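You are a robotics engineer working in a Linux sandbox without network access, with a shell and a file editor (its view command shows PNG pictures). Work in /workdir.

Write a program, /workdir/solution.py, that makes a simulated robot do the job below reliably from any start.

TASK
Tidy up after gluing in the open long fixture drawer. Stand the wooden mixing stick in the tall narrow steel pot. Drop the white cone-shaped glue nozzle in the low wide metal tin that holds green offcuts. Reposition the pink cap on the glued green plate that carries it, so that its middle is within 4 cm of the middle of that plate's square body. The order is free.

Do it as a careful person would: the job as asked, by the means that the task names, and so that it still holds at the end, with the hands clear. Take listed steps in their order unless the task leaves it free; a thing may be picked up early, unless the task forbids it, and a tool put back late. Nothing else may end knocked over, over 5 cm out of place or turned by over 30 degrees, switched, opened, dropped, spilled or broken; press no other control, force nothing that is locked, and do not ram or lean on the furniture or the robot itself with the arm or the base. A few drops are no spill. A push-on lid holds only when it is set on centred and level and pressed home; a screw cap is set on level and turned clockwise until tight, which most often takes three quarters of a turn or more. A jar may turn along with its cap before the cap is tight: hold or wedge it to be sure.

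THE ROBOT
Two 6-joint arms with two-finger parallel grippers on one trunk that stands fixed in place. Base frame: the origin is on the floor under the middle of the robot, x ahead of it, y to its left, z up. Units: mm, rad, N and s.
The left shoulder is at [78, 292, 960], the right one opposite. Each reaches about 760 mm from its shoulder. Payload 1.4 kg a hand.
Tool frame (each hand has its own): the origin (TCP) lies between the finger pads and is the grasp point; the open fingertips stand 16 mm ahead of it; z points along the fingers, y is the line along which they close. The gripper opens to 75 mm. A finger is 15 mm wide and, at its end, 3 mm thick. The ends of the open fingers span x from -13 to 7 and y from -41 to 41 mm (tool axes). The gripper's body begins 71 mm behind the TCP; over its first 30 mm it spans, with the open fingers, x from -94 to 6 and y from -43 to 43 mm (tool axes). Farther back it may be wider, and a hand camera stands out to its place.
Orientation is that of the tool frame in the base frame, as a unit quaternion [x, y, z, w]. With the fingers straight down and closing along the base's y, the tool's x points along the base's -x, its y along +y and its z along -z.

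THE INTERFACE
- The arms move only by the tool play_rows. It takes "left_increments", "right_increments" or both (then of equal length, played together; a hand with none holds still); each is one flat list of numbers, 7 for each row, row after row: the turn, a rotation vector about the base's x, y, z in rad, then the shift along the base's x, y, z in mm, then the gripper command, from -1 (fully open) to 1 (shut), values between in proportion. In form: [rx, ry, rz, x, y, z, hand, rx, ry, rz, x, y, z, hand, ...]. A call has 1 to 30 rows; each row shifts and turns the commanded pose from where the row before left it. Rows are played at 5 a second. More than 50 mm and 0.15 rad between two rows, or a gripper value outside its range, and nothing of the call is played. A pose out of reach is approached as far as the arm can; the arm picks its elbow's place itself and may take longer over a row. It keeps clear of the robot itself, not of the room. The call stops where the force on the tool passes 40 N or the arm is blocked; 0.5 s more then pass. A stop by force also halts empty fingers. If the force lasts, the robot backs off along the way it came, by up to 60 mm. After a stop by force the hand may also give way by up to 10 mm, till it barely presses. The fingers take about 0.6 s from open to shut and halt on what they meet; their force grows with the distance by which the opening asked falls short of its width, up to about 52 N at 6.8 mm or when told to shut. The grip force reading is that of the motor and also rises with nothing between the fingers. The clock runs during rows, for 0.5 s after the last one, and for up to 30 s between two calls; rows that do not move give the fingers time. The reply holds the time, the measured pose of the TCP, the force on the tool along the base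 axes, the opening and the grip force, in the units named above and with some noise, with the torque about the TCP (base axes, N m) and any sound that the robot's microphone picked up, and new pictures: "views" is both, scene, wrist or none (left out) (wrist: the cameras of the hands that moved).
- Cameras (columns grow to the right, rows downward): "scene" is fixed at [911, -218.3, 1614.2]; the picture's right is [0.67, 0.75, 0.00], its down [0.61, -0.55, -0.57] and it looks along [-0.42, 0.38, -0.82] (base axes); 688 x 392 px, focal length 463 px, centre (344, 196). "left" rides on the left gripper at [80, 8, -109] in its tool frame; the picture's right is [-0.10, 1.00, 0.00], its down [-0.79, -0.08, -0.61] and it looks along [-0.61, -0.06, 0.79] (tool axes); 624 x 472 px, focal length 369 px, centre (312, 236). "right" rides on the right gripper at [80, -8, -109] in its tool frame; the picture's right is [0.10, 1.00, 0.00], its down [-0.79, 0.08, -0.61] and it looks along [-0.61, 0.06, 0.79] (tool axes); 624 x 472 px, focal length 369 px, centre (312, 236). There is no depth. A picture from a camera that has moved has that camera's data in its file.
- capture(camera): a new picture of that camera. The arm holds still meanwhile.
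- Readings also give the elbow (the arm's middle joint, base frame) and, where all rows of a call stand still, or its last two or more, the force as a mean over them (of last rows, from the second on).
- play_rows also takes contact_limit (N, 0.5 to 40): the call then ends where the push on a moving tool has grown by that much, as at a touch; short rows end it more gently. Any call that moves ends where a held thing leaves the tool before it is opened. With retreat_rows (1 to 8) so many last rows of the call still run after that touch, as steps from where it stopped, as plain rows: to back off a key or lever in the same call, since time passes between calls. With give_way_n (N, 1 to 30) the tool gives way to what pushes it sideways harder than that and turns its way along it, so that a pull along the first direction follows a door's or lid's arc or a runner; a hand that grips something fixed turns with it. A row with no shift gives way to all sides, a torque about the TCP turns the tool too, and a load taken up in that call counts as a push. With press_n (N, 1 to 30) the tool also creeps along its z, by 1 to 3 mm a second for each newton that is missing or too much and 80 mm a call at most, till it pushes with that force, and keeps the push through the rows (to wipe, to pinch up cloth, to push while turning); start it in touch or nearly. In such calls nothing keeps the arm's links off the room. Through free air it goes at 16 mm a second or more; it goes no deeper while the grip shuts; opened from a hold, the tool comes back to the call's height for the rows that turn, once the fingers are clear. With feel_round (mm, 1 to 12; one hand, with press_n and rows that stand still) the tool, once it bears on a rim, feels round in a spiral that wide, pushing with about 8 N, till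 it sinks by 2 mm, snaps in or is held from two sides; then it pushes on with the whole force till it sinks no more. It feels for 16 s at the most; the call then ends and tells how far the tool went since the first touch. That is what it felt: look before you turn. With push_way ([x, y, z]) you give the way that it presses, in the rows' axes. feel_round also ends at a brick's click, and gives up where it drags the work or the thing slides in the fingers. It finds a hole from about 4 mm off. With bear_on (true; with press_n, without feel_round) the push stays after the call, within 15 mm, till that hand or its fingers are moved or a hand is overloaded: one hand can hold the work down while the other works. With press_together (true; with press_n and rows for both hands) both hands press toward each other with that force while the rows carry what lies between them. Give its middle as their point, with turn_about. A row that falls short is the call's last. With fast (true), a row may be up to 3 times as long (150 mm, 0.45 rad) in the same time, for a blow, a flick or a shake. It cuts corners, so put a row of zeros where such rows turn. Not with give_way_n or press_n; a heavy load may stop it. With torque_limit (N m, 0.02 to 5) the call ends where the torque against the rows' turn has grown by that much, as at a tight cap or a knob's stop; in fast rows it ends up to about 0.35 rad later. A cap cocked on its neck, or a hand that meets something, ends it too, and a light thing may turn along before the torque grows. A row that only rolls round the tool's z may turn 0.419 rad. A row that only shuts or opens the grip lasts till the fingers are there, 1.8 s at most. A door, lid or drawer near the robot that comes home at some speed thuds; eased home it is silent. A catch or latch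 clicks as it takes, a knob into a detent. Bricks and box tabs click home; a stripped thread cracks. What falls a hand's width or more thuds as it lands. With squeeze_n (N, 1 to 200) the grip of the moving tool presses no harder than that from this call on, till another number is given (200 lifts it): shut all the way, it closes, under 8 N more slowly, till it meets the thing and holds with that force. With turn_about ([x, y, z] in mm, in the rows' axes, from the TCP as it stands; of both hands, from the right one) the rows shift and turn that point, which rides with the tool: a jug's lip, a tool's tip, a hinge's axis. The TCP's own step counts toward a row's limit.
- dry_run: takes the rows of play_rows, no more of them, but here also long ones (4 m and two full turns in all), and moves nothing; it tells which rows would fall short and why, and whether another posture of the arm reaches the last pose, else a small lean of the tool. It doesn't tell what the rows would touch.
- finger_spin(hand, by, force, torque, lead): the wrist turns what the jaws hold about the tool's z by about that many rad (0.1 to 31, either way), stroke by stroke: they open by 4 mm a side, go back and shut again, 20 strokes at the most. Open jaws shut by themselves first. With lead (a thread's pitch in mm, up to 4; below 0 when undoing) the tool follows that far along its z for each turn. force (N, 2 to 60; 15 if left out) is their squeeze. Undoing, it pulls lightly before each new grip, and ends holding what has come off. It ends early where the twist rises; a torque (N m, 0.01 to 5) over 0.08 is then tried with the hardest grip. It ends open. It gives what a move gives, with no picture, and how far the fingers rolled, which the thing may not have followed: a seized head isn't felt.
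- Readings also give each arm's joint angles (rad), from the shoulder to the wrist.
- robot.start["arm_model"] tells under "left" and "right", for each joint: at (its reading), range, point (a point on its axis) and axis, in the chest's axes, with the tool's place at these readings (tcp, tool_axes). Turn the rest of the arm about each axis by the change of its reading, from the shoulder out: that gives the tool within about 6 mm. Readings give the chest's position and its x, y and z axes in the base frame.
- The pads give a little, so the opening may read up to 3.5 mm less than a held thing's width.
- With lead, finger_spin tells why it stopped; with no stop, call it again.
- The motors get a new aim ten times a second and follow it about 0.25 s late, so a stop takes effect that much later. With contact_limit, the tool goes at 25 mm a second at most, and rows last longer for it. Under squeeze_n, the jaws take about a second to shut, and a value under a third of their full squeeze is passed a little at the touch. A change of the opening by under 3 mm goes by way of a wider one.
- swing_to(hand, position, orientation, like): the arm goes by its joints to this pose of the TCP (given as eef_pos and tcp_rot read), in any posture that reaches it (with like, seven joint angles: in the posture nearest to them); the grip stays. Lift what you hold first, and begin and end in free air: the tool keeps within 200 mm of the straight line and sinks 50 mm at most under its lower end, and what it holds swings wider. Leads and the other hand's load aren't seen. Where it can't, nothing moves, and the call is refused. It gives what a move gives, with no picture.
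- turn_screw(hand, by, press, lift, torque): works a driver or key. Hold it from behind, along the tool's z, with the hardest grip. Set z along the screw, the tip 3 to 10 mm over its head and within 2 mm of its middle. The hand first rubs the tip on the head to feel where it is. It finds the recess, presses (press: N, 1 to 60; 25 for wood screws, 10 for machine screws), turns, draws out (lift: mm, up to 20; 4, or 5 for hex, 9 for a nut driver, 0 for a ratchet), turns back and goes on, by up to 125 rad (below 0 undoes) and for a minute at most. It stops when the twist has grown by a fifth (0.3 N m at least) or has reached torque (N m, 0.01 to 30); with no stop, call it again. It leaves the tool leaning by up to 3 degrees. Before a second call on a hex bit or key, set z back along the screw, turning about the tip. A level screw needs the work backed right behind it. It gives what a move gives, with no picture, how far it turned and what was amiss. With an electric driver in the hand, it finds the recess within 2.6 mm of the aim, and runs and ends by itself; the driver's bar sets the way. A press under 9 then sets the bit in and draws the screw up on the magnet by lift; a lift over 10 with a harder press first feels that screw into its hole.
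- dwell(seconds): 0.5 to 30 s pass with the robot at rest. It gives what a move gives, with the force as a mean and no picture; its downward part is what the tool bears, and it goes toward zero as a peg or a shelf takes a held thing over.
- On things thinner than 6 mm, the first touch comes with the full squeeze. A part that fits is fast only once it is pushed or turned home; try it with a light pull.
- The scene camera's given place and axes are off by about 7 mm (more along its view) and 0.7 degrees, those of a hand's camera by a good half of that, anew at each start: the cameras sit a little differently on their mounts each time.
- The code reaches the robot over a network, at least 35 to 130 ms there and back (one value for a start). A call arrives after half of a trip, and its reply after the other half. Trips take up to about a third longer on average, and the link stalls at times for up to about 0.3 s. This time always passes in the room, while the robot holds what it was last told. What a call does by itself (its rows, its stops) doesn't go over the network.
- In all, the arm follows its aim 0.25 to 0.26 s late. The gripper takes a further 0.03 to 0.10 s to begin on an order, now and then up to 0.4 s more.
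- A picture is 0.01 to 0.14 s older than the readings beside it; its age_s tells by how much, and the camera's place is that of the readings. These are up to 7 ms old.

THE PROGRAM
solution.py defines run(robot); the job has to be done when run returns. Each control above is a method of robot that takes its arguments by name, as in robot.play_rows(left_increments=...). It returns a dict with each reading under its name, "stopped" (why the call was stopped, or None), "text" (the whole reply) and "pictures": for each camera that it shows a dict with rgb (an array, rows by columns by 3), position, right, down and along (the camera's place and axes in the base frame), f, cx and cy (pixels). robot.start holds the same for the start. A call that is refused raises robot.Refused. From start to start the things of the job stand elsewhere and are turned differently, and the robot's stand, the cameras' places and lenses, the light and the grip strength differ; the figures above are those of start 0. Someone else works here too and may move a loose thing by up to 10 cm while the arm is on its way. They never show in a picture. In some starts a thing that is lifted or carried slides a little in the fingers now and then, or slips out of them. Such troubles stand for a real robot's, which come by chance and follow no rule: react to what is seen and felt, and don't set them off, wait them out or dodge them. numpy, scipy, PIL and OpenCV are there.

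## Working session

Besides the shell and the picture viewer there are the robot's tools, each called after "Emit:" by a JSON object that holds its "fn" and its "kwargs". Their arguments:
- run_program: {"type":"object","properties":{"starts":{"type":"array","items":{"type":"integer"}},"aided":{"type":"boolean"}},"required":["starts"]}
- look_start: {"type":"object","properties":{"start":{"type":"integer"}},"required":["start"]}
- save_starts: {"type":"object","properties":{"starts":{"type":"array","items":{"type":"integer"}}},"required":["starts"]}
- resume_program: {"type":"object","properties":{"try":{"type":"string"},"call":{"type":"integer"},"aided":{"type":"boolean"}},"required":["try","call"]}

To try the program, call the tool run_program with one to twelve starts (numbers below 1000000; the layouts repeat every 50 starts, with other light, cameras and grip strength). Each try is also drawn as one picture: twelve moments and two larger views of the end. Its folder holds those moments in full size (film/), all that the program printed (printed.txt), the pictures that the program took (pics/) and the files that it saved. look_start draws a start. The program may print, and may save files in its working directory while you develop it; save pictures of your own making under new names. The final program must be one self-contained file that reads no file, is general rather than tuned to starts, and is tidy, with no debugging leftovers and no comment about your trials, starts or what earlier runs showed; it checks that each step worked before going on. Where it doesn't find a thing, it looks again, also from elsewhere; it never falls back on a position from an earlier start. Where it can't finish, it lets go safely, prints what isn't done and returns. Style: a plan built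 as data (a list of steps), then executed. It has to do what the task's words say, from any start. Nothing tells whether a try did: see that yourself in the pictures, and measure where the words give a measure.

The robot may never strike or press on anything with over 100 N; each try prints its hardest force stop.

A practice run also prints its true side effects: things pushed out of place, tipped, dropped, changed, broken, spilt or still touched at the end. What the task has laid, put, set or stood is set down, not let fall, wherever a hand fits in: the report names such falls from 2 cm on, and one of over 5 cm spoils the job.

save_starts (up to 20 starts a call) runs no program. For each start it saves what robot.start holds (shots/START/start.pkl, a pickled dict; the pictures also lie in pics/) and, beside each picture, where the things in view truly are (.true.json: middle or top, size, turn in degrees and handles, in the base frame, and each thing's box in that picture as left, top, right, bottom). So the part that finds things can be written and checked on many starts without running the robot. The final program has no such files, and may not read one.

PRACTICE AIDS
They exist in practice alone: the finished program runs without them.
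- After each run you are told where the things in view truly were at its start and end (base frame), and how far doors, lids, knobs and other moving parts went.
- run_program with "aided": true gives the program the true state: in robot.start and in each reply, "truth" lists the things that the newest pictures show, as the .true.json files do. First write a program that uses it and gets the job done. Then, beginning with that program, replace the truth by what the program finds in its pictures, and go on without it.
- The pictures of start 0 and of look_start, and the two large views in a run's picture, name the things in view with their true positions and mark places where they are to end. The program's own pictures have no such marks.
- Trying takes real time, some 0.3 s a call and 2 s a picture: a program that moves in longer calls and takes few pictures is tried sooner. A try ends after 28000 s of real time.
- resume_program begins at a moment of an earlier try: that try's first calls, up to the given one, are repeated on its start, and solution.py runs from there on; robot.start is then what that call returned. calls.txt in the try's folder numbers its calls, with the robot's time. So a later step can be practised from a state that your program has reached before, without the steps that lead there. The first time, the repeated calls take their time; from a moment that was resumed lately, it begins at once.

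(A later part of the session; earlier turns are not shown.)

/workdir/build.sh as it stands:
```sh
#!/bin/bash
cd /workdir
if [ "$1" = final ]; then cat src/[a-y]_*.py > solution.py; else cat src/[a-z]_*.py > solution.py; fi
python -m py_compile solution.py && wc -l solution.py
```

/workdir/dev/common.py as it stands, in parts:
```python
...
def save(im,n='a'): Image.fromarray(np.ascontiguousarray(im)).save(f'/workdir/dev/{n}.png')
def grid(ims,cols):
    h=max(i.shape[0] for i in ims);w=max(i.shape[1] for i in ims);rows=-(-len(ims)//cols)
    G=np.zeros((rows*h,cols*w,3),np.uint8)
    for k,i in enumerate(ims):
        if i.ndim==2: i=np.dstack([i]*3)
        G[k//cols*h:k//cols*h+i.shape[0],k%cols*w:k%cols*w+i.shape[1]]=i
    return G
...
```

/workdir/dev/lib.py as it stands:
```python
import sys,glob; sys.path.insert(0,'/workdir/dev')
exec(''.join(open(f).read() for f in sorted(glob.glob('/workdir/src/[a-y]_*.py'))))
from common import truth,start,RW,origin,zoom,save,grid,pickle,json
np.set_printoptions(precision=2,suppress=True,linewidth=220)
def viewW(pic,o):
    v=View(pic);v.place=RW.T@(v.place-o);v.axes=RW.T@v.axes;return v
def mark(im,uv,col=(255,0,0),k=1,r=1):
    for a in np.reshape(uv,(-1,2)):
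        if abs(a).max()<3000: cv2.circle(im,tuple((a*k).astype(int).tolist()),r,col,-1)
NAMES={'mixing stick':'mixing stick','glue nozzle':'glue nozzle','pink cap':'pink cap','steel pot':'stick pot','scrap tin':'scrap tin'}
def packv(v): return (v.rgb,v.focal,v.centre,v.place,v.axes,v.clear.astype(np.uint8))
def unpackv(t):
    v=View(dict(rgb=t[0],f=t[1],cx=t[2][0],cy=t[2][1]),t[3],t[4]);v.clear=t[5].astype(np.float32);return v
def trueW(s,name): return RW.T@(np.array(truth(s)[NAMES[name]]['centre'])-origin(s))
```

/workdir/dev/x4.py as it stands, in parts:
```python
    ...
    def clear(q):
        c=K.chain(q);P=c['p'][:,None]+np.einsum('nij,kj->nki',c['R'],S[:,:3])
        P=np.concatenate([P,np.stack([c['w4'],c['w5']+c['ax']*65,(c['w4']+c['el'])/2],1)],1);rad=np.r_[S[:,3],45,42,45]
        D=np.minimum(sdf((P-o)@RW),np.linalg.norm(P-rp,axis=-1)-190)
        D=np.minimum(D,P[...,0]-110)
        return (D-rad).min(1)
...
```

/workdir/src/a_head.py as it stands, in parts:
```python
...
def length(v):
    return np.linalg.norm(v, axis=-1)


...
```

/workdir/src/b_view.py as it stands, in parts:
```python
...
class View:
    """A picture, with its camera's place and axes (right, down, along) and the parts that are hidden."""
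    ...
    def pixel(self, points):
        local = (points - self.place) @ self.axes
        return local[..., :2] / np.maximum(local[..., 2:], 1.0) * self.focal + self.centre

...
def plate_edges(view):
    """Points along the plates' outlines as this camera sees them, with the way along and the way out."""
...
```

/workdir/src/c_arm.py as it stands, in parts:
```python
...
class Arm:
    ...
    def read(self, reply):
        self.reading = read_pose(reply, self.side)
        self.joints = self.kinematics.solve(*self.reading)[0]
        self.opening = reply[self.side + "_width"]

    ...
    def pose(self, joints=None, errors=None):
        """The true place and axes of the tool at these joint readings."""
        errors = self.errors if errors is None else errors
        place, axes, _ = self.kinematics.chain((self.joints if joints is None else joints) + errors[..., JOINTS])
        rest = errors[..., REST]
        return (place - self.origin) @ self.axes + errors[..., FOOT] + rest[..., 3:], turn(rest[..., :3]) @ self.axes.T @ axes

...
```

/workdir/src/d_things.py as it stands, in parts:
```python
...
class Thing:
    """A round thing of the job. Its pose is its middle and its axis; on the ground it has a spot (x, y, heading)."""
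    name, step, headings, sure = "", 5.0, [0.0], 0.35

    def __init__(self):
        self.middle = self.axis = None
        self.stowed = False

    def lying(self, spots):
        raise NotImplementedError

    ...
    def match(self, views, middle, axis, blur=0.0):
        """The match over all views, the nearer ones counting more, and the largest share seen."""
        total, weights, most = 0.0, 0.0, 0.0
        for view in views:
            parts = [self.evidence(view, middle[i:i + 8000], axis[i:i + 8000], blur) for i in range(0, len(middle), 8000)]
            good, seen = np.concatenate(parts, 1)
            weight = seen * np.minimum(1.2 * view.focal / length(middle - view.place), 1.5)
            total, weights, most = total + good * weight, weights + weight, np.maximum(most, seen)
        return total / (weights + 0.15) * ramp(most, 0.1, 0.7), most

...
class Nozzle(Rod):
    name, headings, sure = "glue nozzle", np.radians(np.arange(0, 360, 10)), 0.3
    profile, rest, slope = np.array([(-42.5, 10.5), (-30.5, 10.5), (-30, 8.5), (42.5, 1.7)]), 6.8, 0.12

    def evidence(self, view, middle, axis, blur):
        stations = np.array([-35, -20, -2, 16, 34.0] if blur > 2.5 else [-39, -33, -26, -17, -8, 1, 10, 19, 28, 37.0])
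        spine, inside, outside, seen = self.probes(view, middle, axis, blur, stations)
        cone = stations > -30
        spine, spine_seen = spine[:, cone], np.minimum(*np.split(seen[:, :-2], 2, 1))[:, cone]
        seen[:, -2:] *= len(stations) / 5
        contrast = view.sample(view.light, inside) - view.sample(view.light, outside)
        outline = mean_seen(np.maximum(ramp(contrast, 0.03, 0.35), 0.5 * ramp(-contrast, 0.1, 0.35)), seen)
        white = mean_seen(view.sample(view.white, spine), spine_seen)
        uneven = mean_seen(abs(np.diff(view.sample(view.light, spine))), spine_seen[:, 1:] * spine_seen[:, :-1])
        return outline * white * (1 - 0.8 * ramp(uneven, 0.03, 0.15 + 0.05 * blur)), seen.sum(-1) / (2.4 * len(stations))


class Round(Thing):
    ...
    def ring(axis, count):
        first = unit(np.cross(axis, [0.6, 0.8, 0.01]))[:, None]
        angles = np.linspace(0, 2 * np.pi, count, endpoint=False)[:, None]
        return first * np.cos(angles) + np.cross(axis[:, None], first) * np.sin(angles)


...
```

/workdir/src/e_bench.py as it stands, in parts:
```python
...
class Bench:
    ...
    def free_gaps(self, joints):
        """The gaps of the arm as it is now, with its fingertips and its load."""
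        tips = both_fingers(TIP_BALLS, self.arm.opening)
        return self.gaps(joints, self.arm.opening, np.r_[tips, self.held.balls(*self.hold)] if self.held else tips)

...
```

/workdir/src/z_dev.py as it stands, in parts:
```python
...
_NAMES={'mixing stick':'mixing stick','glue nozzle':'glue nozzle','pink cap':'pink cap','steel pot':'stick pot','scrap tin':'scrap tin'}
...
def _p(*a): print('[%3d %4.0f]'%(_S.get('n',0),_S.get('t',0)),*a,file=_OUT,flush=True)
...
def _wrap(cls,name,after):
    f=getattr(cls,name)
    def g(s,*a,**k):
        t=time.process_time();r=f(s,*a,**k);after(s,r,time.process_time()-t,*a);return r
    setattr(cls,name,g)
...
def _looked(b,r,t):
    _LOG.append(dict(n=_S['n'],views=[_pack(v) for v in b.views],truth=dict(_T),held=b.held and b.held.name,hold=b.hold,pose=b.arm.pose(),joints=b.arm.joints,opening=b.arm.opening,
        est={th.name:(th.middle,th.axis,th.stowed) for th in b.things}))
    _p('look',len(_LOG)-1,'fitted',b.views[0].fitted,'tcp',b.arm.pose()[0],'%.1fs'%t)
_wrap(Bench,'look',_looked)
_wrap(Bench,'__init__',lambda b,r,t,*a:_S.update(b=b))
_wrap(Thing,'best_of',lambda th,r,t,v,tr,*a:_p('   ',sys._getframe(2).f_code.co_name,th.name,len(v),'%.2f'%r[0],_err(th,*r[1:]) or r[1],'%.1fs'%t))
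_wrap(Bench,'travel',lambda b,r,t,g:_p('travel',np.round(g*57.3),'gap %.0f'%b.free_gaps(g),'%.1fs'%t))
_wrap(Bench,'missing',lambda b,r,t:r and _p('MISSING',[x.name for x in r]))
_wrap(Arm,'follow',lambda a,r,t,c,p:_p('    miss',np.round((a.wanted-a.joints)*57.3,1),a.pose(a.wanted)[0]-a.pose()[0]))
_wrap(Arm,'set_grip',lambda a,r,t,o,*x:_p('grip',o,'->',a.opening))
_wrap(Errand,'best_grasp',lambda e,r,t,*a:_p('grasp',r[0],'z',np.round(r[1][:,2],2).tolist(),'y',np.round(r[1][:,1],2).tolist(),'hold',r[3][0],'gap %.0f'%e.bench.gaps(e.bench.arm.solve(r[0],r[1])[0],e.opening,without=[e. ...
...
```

View /workdir/runs/010_start0/film.png

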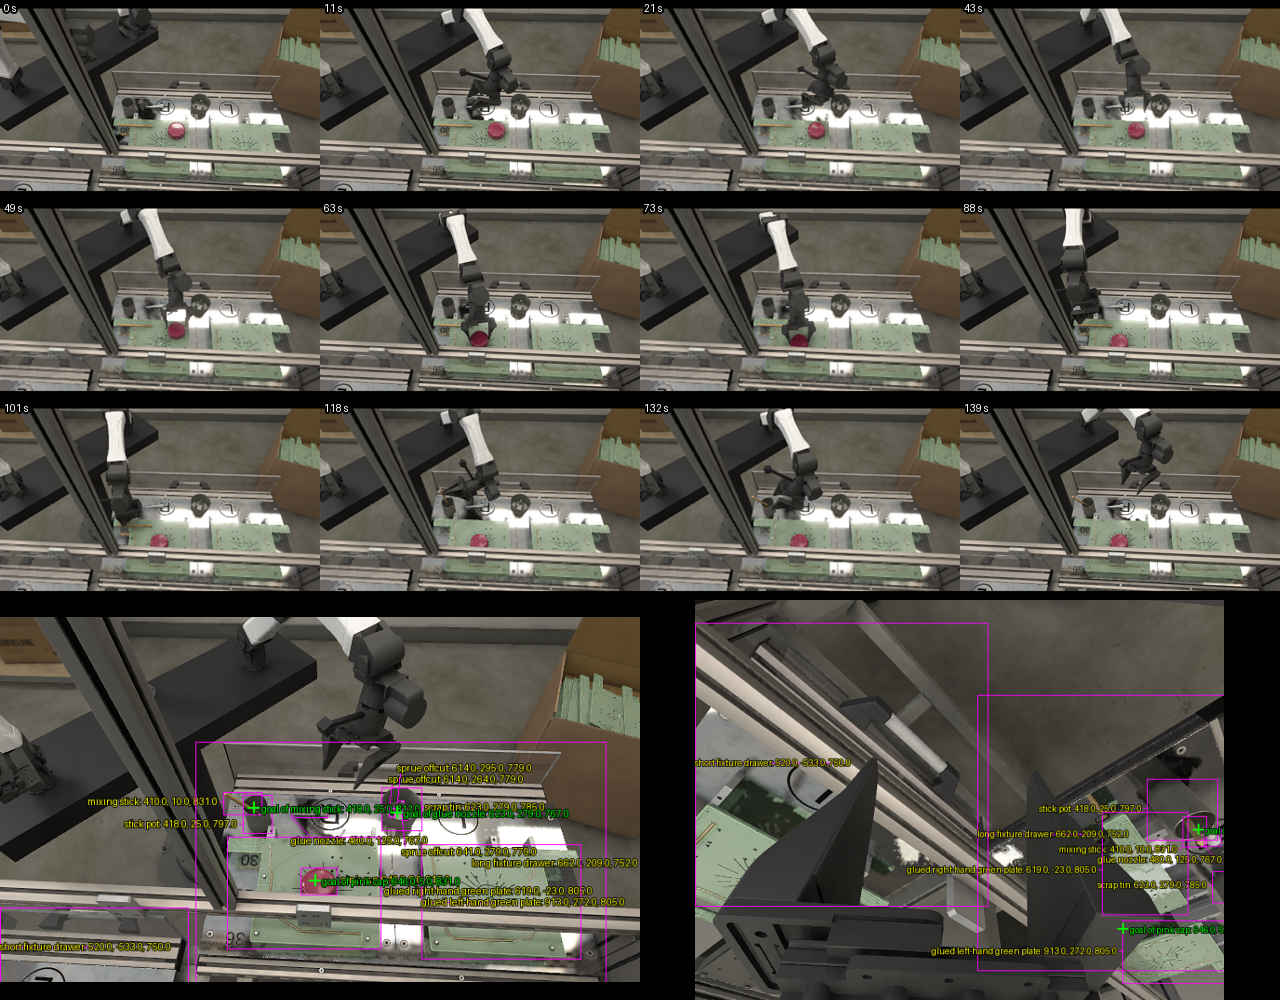

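```bash
cd /workdir; python - <<'E'
p='src/d_things.py'; s=open(p).read()
s=s.replace('''name, step, headings, sure = "", 5.0, [0.0], 0.35''','''name, step, headings, sure, caution = "", 5.0, [0.0], 0.35, 0.15''')
s=s.replace("(weights + 0.15)","(weights + self.caution)")
s=s.replace('''name, headings, sure = "glue nozzle", np.radians(np.arange(0, 360, 10)), 0.3''','''name, headings, sure, caution = "glue nozzle", np.radians(np.arange(0, 360, 10)), 0.27, 1.2''')
open(p,'w').write(s)
p='src/z_dev.py'; s=open(p).read()
s=s.replace("""lambda a,r,t,c,p:_p('    miss',""","""lambda a,r,t,c,p:(p<7 or length(a.pose(a.wanted)[0]-a.pose()[0])>7) and _p('    miss',""")
s=s.replace("""lambda th,r,t,v,tr,*a:_p('   ',""","""lambda th,r,t,v,tr,*a:(sys._getframe(2).f_code.co_name not in('search_nearby','search') or r[0]<th.sure+.05 or th.name=='glue nozzle' or (_NAMES[th.name] in _T and length(r[1]-_T[_NAMES[th.name]][0])>6)) and _p('   ',""")
s=s.replace("""_wrap(Bench,'travel',lambda b,r,t,g:_p('travel',np.round(g*57.3),'gap %.0f'%b.free_gaps(g),'%.1fs'%t))\n""","")
s=s.replace("""'fitted',b.views[0].fitted,'tcp',b.arm.pose()[0],'%.1fs'%t)""","""'' if b.views[0].fitted else 'NOFIT',b.arm.pose()[0].round().astype(int))""")
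s=s.replace("lambda a,r,t,o,*x:_p('grip'","lambda a,r,t,o,*x:o==0 and _p('grip'")
open(p,'w').write(s)
E
./build.sh
```

```text
1323 solution.py
```

Emit:
{"fn": "run_program", "kwargs": {"starts": [0,1,2,3], "aided": true}}

```text
start 0: the program ran to its end; ended at 278 s after 117 calls; force stops 0; side effects: none; picture: runs/011_start0/film.png
truly, at the start (base frame, mm): mixing stick middle [517.0, -15.0, 808.0], turned -45.0 degrees; stick pot middle [418.0, 25.0, 797.0], turned 156.0 degrees; glue nozzle middle [480.0, 125.0, 767.0], turned -45.0 degrees; scrap tin middle [623.0, 279.0, 785.0], turned -121.0 degrees; pink cap middle [653.0, 97.0, 815.0], turned -45.0 degrees; glued right-hand green plate middle [619.0, -23.0, 805.0], turned -45.0 degrees; sprue offcut middle [614.0, 264.0, 779.0], turned -121.0 degrees; sprue offcut middle [614.0, 295.0, 779.0], turned -121.0 degrees
truly, at the end (base frame, mm): mixing stick middle [423.0, 8.0, 831.0], turned -75.0 degrees; stick pot middle [418.0, 24.0, 797.0], turned 156.0 degrees; glue nozzle middle [622.0, 280.0, 789.0], turned -75.0 degrees; scrap tin middle [623.0, 279.0, 785.0], turned -121.0 degrees; pink cap middle [642.0, 14.0, 815.0], turned -36.0 degrees; glued right-hand green plate middle [619.0, -23.0, 805.0], turned -45.0 degrees; sprue offcut middle [614.0, 264.0, 779.0], turned -121.0 degrees; long fixture drawer middle [662.0, 209.0, 752.0], slid to 420.0 (shut 0.0, open 420.0); sprue offcut middle [641.0, 279.0, 779.0], turned -121.0 degrees; sprue offcut middle [614.0, 295.0, 779.0], turned -121.0 degrees; glued left-hand green plate middle [913.0, 272.0, 805.0], turned -45.0 degrees; short fixture drawer middle [520.0, -533.0, 750.0], slid to 0.0 (shut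 0.0, open 420.0)
truly, parts that move: short fixture drawer slides from 0 (shut) to 420 (open) mm: 0 at the start, 0 to 0 on the way, 0 at the end; long fixture drawer slides from 0 (shut) to 420 (open) mm: 420 at the start, 420 to 420 on the way, 420 at the end
drop the glue nozzle in the tin True
set the pink cap on the plate's middle True
stand the mixing stick in the pot False
stand the mixing stick in the pot not found: mixing stick

start 1: the program ran to its end; ended at 198 s after 92 calls; force stops 0; side effects: none; picture: runs/011_start1/film.png
truly, at the start (base frame, mm): mixing stick middle [588.0, -15.0, 808.0], turned -45.0 degrees; stick pot middle [489.0, 0.0, 797.0], turned -139.0 degrees; glue nozzle middle [551.0, 125.0, 767.0], turned -45.0 degrees; scrap tin middle [734.0, 338.0, 785.0], turned -35.0 degrees; pink cap middle [724.0, 97.0, 815.0], turned -45.0 degrees; glued right-hand green plate middle [689.0, -23.0, 805.0], turned -45.0 degrees; short fixture drawer middle [591.0, -533.0, 750.0], slid to 0.0 (shut 0.0, open 420.0)
truly, at the end (base frame, mm): mixing stick middle [486.0, -17.0, 831.0], turned -11.0 degrees; stick pot middle [489.0, 0.0, 797.0], turned -139.0 degrees; glue nozzle middle [734.0, 337.0, 790.0], turned -51.0 degrees; scrap tin middle [734.0, 338.0, 785.0], turned -35.0 degrees; pink cap middle [706.0, 9.0, 815.0], turned -50.0 degrees; glued right-hand green plate middle [690.0, -23.0, 805.0], turned -45.0 degrees; long fixture drawer middle [733.0, 209.0, 752.0], slid to 420.0 (shut 0.0, open 420.0); sprue offcut middle [718.0, 330.0, 779.0], turned -35.0 degrees; sprue offcut middle [749.0, 328.0, 779.0], turned -35.0 degrees; sprue offcut middle [735.0, 356.0, 779.0], turned -35.0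 degrees; short fixture drawer middle [591.0, -533.0, 750.0], slid to 0.0 (shut 0.0, open 420.0); glued left-hand green plate middle [984.0, 272.0, 805.0], turned -45.0 degrees
truly, parts that move: short fixture drawer slides from 0 (shut) to 420 (open) mm: 0 at the start, 0 to 0 on the way, 0 at the end; long fixture drawer slides from 0 (shut) to 420 (open) mm: 420 at the start, 420 to 420 on the way, 420 at the end
drop the glue nozzle in the tin True
set the pink cap on the plate's middle True
stand the mixing stick in the pot True

start 2: the program ran to its end; ended at 230 s after 109 calls; force stops 0; side effects: none; picture: runs/011_start2/film.png
truly, at the start (base frame, mm): mixing stick middle [482.0, 20.0, 808.0], turned -45.0 degrees; stick pot middle [391.0, 74.0, 797.0], turned -58.0 degrees; glue nozzle middle [445.0, 160.0, 767.0], turned -45.0 degrees; scrap tin middle [586.0, 286.0, 785.0], turned -120.0 degrees; pink cap middle [618.0, 132.0, 815.0], turned -45.0 degrees; glued right-hand green plate middle [583.0, 13.0, 805.0], turned -45.0 degrees; short fixture drawer middle [485.0, -498.0, 750.0], slid to 0.0 (shut 0.0, open 420.0); glued left-hand green plate middle [594.0, -571.0, 805.0], turned -45.0 degrees; sprue offcut middle [577.0, 271.0, 779.0], turned -120.0 degrees; sprue offcut middle [577.0, 302.0, 779.0], turned -120.0 degrees; sprue offcut middle [604.0, 286.0, 779.0], turned -120.0 degrees; long fixture drawer middle [627.0, 244.0, 752.0], slid to 420.0 (shut 0.0, open 420.0)
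truly, at the end (base frame, mm): mixing stick middle [406.0, 65.0, 832.0], turned -17.0 degrees; stick pot middle [391.0, 74.0, 797.0], turned -58.0 degrees; glue nozzle middle [585.0, 288.0, 789.0], turned -101.0 degrees; scrap tin middle [586.0, 286.0, 785.0], turned -120.0 degrees; pink cap middle [598.0, 45.0, 815.0], turned -41.0 degrees; glued right-hand green plate middle [584.0, 13.0, 805.0], turned -45.0 degrees; sprue offcut middle [577.0, 271.0, 779.0], turned -120.0 degrees; sprue offcut middle [577.0, 302.0, 779.0], turned -120.0 degrees; sprue offcut middle [604.0, 286.0, 779.0], turned -120.0 degrees; long fixture drawer middle [627.0, 244.0, 752.0], slid to 419.9 (shut 0.0, open 420.0); short fixture drawer middle [485.0, -498.0, 750.0], slid to 0.0 (shut 0.0, open 420.0); glued left-hand green plate middle [594.0, -571.0, 805.0], turned -45.0 degrees; glued left-hand green plate middle [878.0, 307.0, 805.0], turned -45.0 degrees
truly, parts that move: short fixture drawer slides from 0 (shut) to 420 (open) mm: 0 at the start, 0 to 0 on the way, 0 at the end; long fixture drawer slides from 0 (shut) to 420 (open) mm: 420 at the start, 419.9 to 420 on the way, 419.9 at the end
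drop the glue nozzle in the tin the arm was stopped (stopped in row 6 (left hand): the held thing left the tool; the commanded pose is now the measured one)
drop the glue nozzle in the tin there is no room to take the glue nozzle and put it down
set the pink cap on the plate's middle True
stand the mixing stick in the pot True

start 3: the program ran to its end; ended at 69 s after 26 calls; force stops 0; side effects: pink cap is still touched; picture: runs/011_start3/film.png
truly, at the start (base frame, mm): mixing stick middle [552.0, -50.0, 808.0], turned -45.0 degrees; stick pot middle [414.0, 21.0, 797.0], turned -16.0 degrees; glue nozzle middle [516.0, 89.0, 767.0], turned -45.0 degrees; scrap tin middle [668.0, 269.0, 785.0], turned -35.0 degrees; pink cap middle [688.0, 61.0, 815.0], turned -45.0 degrees; glued right-hand green plate middle [654.0, -58.0, 805.0], turned -45.0 degrees; short fixture drawer middle [556.0, -568.0, 750.0], slid to 0.0 (shut 0.0, open 420.0)
truly, at the end (base frame, mm): mixing stick middle [552.0, -50.0, 808.0], turned -45.0 degrees; stick pot middle [414.0, 20.0, 797.0], turned -16.0 degrees; glue nozzle middle [516.0, 89.0, 767.0], turned -45.0 degrees; scrap tin middle [668.0, 269.0, 785.0], turned -35.0 degrees; pink cap middle [711.0, 52.0, 815.0], turned -36.0 degrees; glued right-hand green plate middle [654.0, -58.0, 805.0], turned -45.0 degrees; long fixture drawer middle [697.0, 173.0, 752.0], slid to 419.9 (shut 0.0, open 420.0); sprue offcut middle [683.0, 259.0, 779.0], turned -35.0 degrees; sprue offcut middle [652.0, 262.0, 779.0], turned -35.0 degrees; sprue offcut middle [670.0, 287.0, 779.0], turned -35.0 degrees; glued left-hand green plate middle [948.0, 236.0, 805.0], turned -45.0 degrees; short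 fixture drawer middle [556.0, -568.0, 750.0], slid to 0.0 (shut 0.0, open 420.0)
truly, parts that move: short fixture drawer slides from 0 (shut) to 420 (open) mm: 0 at the start, 0 to 0 on the way, 0 at the end; long fixture drawer slides from 0 (shut) to 420 (open) mm: 420 at the start, 419.9 to 420 on the way, 419.9 at the end
drop the glue nozzle in the tin there is no room to take the glue nozzle and put it down
drop the glue nozzle in the tin there is no room to take the glue nozzle and put it down
ution.py", line 563, in line
    self.follow(joints, 1.5 * pace)
    ~~~~~~~~~~~^^^^^^^^^^^^^^^^^^^^
  File "solution.py", line 1299, in g
    t=time.process_time();r=f(s,*a,**k);after(s,r,time.process_time()-t,*a);return r
                            ~^^^^^^^^^^
  File "solution.py", line 541, in follow
    self.play(np.array(aims + aims[-1:]))
    ~~~~~~~~~^^^^^^^^^^^^^^^^^^^^^^^^^^^^
  File "solution.py", line 523, in play
    reply = self.robot.play_rows(**{self.side + "_increments": rows.ravel().tolist()}, **options)
  File "solution.py", line 1288, in f
    r=getattr(s.r,k)(**kw);_S['n']=_S.get('n',0)+1;_S['t']=r.get('t',0);_truth(r)
    return self._answer()
           ~~~~~~~~~~~~^^
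Refused: row 1 steps farther than a row can; nothing moved
```

```bash
cd /workdir; cat > dev/lg.sh <<'E'
#!/bin/bash
# lg.sh run [from [to]] : lines of calls from..to
awk -v a=${2:-0} -v b=${3:-9999} '{n=substr($0,2,3)+0; if(n>=a&&n<=b) print}' /workdir/runs/$1/dev.txt | tr -s ' ' | sed 's/ [0-9.]*s$//; s/^\[ *\([0-9]*\) [0-9]*\]/\1/' | cut -c1-${4:-160}
E
chmod +x dev/lg.sh; dev/lg.sh 011_start3 0 30 | head -40; echo; dev/lg.sh 011_start2 0 50; echo; dev/lg.sh 011_start0 80 120 | head -30
```

```text
3 look 0 [-155 -95 914]
6 look 1 [-169 125 960]
8 look 2 NOFIT [-170 22 859]
10 look 3 [-216 259 892]
10 search steel pot 4 0.40 err [-5.7 -2.1 0.5] 0deg
10 search scrap tin 4 0.36 err [-10.3 0.7 0. ] 0deg
10 search mixing stick 4 0.53 err [ 2.8 7.6 -0.5] 1deg
10 search glue nozzle 4 0.30 err [ 14.1 380.2 -0.2] 85deg
10 PRINT drop the glue nozzle in the tin there is no room to take the glue nozzle and put it down
11 PRINT drop the glue nozzle in the tin there is no room to take the glue nozzle and put it down
12 grasp [-66.9 67.9 820.1] z [0.9, 0.12, -0.42] y [-0.13, 0.99, -0.0] hold [1.2 0. 9.5] gap 12 room 44
15 look 4 NOFIT [-121 61 867]
15 search_nearby pink cap 2 0.25 err [0.8 0.8 0. ] 0deg
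15 search_nearby mixing stick 2 0.30 err [ 1.7 1.7 -0.5] 0deg
15 search_nearby glue nozzle 2 0.00 err [ 6.6 372.7 -0.2] 88deg
15 grasp [-66.9 67.9 820.1] z [0.9, 0.12, -0.42] y [-0.13, 0.99, -0.0] hold [1.2 0. 9.5] gap 12 room 45
18 TRUE moved pink cap [-60.1 69.5 815. ] -> [-48.1 75.9 815. ] [0. 0. 1.]
18 miss [-0.1 1.1 -0. 0.9 -0.1 -0.3] [ -4.4 -1.2 -15.3]
19 miss [ 0.2 0.4 0.9 0.9 0.7 -0.2] [ -5.7 -3.1 -14.3]
20 miss [ 0. 0.3 0.7 1.5 0.6 -0.2] [ -6.8 -1.9 -13.8]
21 miss [-0. 0.3 0.3 1.9 0.6 -0.2] [ -6.6 -1.3 -12.8]
22 miss [-0. 0.3 0.1 2.2 0.4 -0.4] [ -6.3 -1.1 -12.2]
23 miss [-0.1 0.3 0.5 1.5 0.3 -0.4] [ -6.1 -1.2 -11.6]
24 TRUE moved pink cap [-45.3 75.9 815. ] -> [-37.5 78. 815. ] [0. 0. 1.]
24 miss [ 0.1 1.5 0.7 -0.9 0.4 -0.1] [ -3.4 -2.2 -20. ]
25 grip 0 -> 69.4
25 Traceback (most recent call last):
 File "solution.py", line 1321, in run
 try: _run(_Robot(robot))
 ~~~~^^^^^^^^^^^^^^^
 File "solution.py", line 1254, in run
 errand.carry_out()
 ~~~~~~~~~~~~~~~~^^
 File "solution.py", line 1116, in carry_out
 self.pick_up()
 ~~~~~~~~~~~~^^
 File "solution.py", line 1090, in pick_up
 arm.line(place + 22 * UP, axes, 6)
 ~~~~~~~~^^^^^^^^^^^^^^^^^^^^^^^^^^
 File "solution.py", line 563, in line

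1 search mixing stick 1 0.37 err [ 0.9 2.6 -0.5] 1deg
3 look 0 [-164 -45 884]
5 look 1 [-143 160 910]
6 miss [-0. -0.4 -0.6 0.1 -0.2 0. ] [3.3 1.7 6.4]
9 look 2 [-193 51 872]
9 search mixing stick 4 0.40 err [ 0.6 -8.1 -0.5] 0deg
9 search glue nozzle 4 0.27 err [-17.1 6.1 -0.2] 43deg
9 grasp [-199.2 -49.4 780.4] z [0.33, -0.38, -0.87] y [0.76, 0.65, 0.0] hold [33.2 -0. -3.5] gap 15 room 111
11 look 3 [-213 -36 840]
11 search_nearby steel pot 2 0.30 err [-1.1 1.1 0.5] 0deg
11 search_nearby mixing stick 2 0.40 err [ 1.4 -14.1 -0.5] 3deg
11 search_nearby glue nozzle 2 0.11 err [-21.2 2.5 -0.2] 44deg
11 MISSING ['glue nozzle']
13 look 4 [-203 -43 898]
15 look 5 [-259 -20 862]
15 search glue nozzle 3 0.49 err [-1.5 0. -0.2] 1deg
15 grasp [-207.7 0.5 785. ] z [0.25, 0.18, -0.95] y [-0.97, -0.02, -0.26] hold [35.6 0. 12.5] gap 15 room 149
17 look 6 [-215 -10 847]
17 search_nearby glue nozzle 2 0.38 err [-3.5 -6. -0.2] 1deg
17 grasp [-209.8 -5.5 785. ] z [0.25, 0.18, -0.95] y [-0.97, -0.02, -0.26] hold [35.6 0. 12.5] gap 15 room 147
24 miss [-0.1 0.1 0.1 -0.1 0.1 -0.2] [-1. 0.3 -1.3]
25 grip 0 -> 20.1
27 put [-185.8 172.7 829.8] z [0.22, 0.65, -0.73] axis [-0.2, -0.74, -0.64] gap 19 room 98
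30 measure_hold glue nozzle 2 0.25 err [-10.3 1.2 -4.6] 4deg
30 look 7 NOFIT [-185 176 893]
30 search_nearby scrap tin 2 0.24 err [ 7.9 -14.1 0. ] 0deg
30 search_nearby mixing stick 2 0.34 err [ 0.8 -2.5 -0.5] 1deg
30 put [-185.8 172.7 829.8] z [0.22, 0.65, -0.73] axis [-0.2, -0.74, -0.64] gap 19 room 98
32 REPLY stopped in row 6 (left hand): the held thing left the tool; the commanded pose is now the measured one ['stopped in row 6 (left hand): the held thing l
32 PRINT drop the glue nozzle in the tin the arm was stopped (stopped in row 6 (left hand): the held thing left the tool; the commanded pose is now the measured
35 PRINT drop the glue nozzle in the tin there is no room to take the glue nozzle and put it down
36 grasp [-63.3 60.5 823.3] z [0.43, 0.56, -0.71] y [-0.79, 0.61, 0.0] hold [ 0.8 -0. 10.8] gap 16 room 75
41 look 8 [-95 20 868]
41 search_nearby steel pot 2 0.00 err [-12. -6. 0.5] 0deg
41 search_nearby scrap tin 2 0.38 err [-2. 9.1 0. ] 0deg
41 search_nearby pink cap 2 0.41 err [-0.1 6.1 0. ] 0deg
41 search_nearby mixing stick 2 0.23 err [ 2. -8.6 -0.5] 1deg
41 search_nearby glue nozzle 2 0.03 err [ 0.9 7.8 -22.2] 43deg
41 MISSING ['glue nozzle']
46 look 9 [-159 126 928]
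48 look 10 [-190 137 926]
48 search glue nozzle 3 0.32 err [-63.1 -3.3 -22.2] 53deg
48 grasp [-65.9 74.7 824.1] z [0.55, 0.15, -0.82] y [-0.26, 0.97, 0.0] hold [ 0.1 -0. 11. ] gap 17 room 46
50 look 11 [-119 59 864]
50 search_nearby glue nozzle 2 0.18 err [-64.3 3. -22.2] 50deg
50 grasp [-66.8 68.1 824.1] z [0.55, 0.15, -0.82] y [-0.26, 0.97, 0.0] hold [ 0.1 -0. 11. ] gap 17 room 50

80 TRUE moved mixing stick [ -77.3 -105.1 808. ] -> [ -75.2 -104.4 810. ] [-0. -1. -0.]
80 grip 0 -> 7.6
82 put [-168.3 -143.9 886.5] z [0.36, -0.88, -0.31] axis [-0.11, 0.11, -0.99] gap 25 room 45
85 measure_hold mixing stick 2 0.48 err [-0.6 1.8 -2.1] 28deg
85 look 10 [-160 -156 979]
85 put [-181.6 -126.1 901.3] z [0.33, -0.78, -0.52] axis [0.0, -0.0, -1.0] gap 49 room 68
87 measure_hold mixing stick 2 0.61 err [ 1.1 1.8 -3.8] 2deg
87 look 11 [-180 -126 992]
87 put [-181.7 -125.9 901.7] z [0.33, -0.78, -0.53] axis [-0.0, 0.0, -1.0] gap 50 room 68
90 miss [-0. -0.4 0.5 -0.3 0. 0.1] [-0.8 -0.3 0.6]
95 look 12 [-187 -88 883]
95 is_in_vessel mixing stick 2 0.31 err [2.2 0.7 1.9] 4deg
97 look 13 [-175 -152 923]
97 is_in_vessel mixing stick 3 0.29 err [-0.3 2.1 2. ] 1deg
99 look 14 [-226 -139 947]
99 is_in_vessel mixing stick 4 0.33 err [-0.1 2.2 2. ] 1deg
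99 PRINT stand the mixing stick in the pot False
100 TRUE moved mixing stick [-174.2 -145.5 839. ] -> [-160.7 -139.1 831. ] [ 0.3 -0.4 0.9]
101 look 15 [-115 -109 890]
102 TRUE moved mixing stick [-160.7 -139.1 831. ] -> [-160. -155.4 831. ] [-0.2 -0.4 0.9]
103 look 16 [-145 144 861]
103 search mixing stick 3 0.23 err [-14.3 -14. -65.5] 88deg
106 look 17 [-148 17 849]
106 search mixing stick 4 0.23 err [-14.1 -13.9 -65.5] 88deg
108 look 18 [-183 246 904]
108 search mixing stick 4 0.22 err [ -9.8 78.2 -65.5] 65deg
112 look 19 [-67 2 904]
112 search mixing stick 4 0.18 err [-53. -68.8 -65.5] 61deg
114 look 20 [-207 -128 912]
114 search mixing stick 4 0.25 err [ 62.2 0.4 -23.5] 78deg
```

```bash
cd /workdir/dev; cat >> lib.py <<'E'

def unp(t):
    rgb=cv2.imdecode(t[0],1);v=View(dict(rgb=rgb,f=t[1],cx=t[2][0],cy=t[2][1]),t[3],t[4])
    v.clear=np.unpackbits(t[5])[:v.clear.size].reshape(v.clear.shape).astype(np.float32);v.fitted=t[6];return v
def loadlog(run): return pickle.load(open(f'/workdir/runs/{run}/log.pkl','rb'))
CLS={c.name:c for c in(Pot,Tin,Cap,Stick,Nozzle)}
def outline(th,m,a):
    if isinstance(th,Rod): return m+np.linspace(-th.half,th.half,9)[:,None]*a
    return m+a*th.height/2+th.ring(a[None],24)[0]*(th.radius-(3 if isinstance(th,Cap) else 0))
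def draw(e,k=0,z=1):
    v=unp(e['views'][k]);im=cv2.resize(v.rgb,None,fx=z,fy=z,interpolation=cv2.INTER_CUBIC)
    P=plate_edges(v)[0];P=P[(P-v.place)@v.axes[:,2]>30];mark(im,v.pixel(P),(255,255,0),z)
    for n,c in CLS.items():
        if NAMES[n] in e['truth']:
            m,a=e['truth'][NAMES[n]];mark(im,v.pixel(outline(c(),m,a if issubclass(c,Rod) or a[2]>0 else -a)),(0,255,255),z)
    return im
E
cat > sh.py <<'E'
from lib import *
L=loadlog(sys.argv[1]);ims=[]
for a in sys.argv[2:]:
    im=draw(L[int(a.rstrip('s'))],int(a.endswith('s')));cv2.putText(im,a,(5,20),0,.7,(255,0,0),2);ims.append(im[:392,:624] if not a.endswith('s') else im[:,40:664])
save(grid(ims,2 if len(ims)<5 else 3))
E
python sh.py 011_start3 0 1 2 3 4 4s
```

```text
(no output)
```

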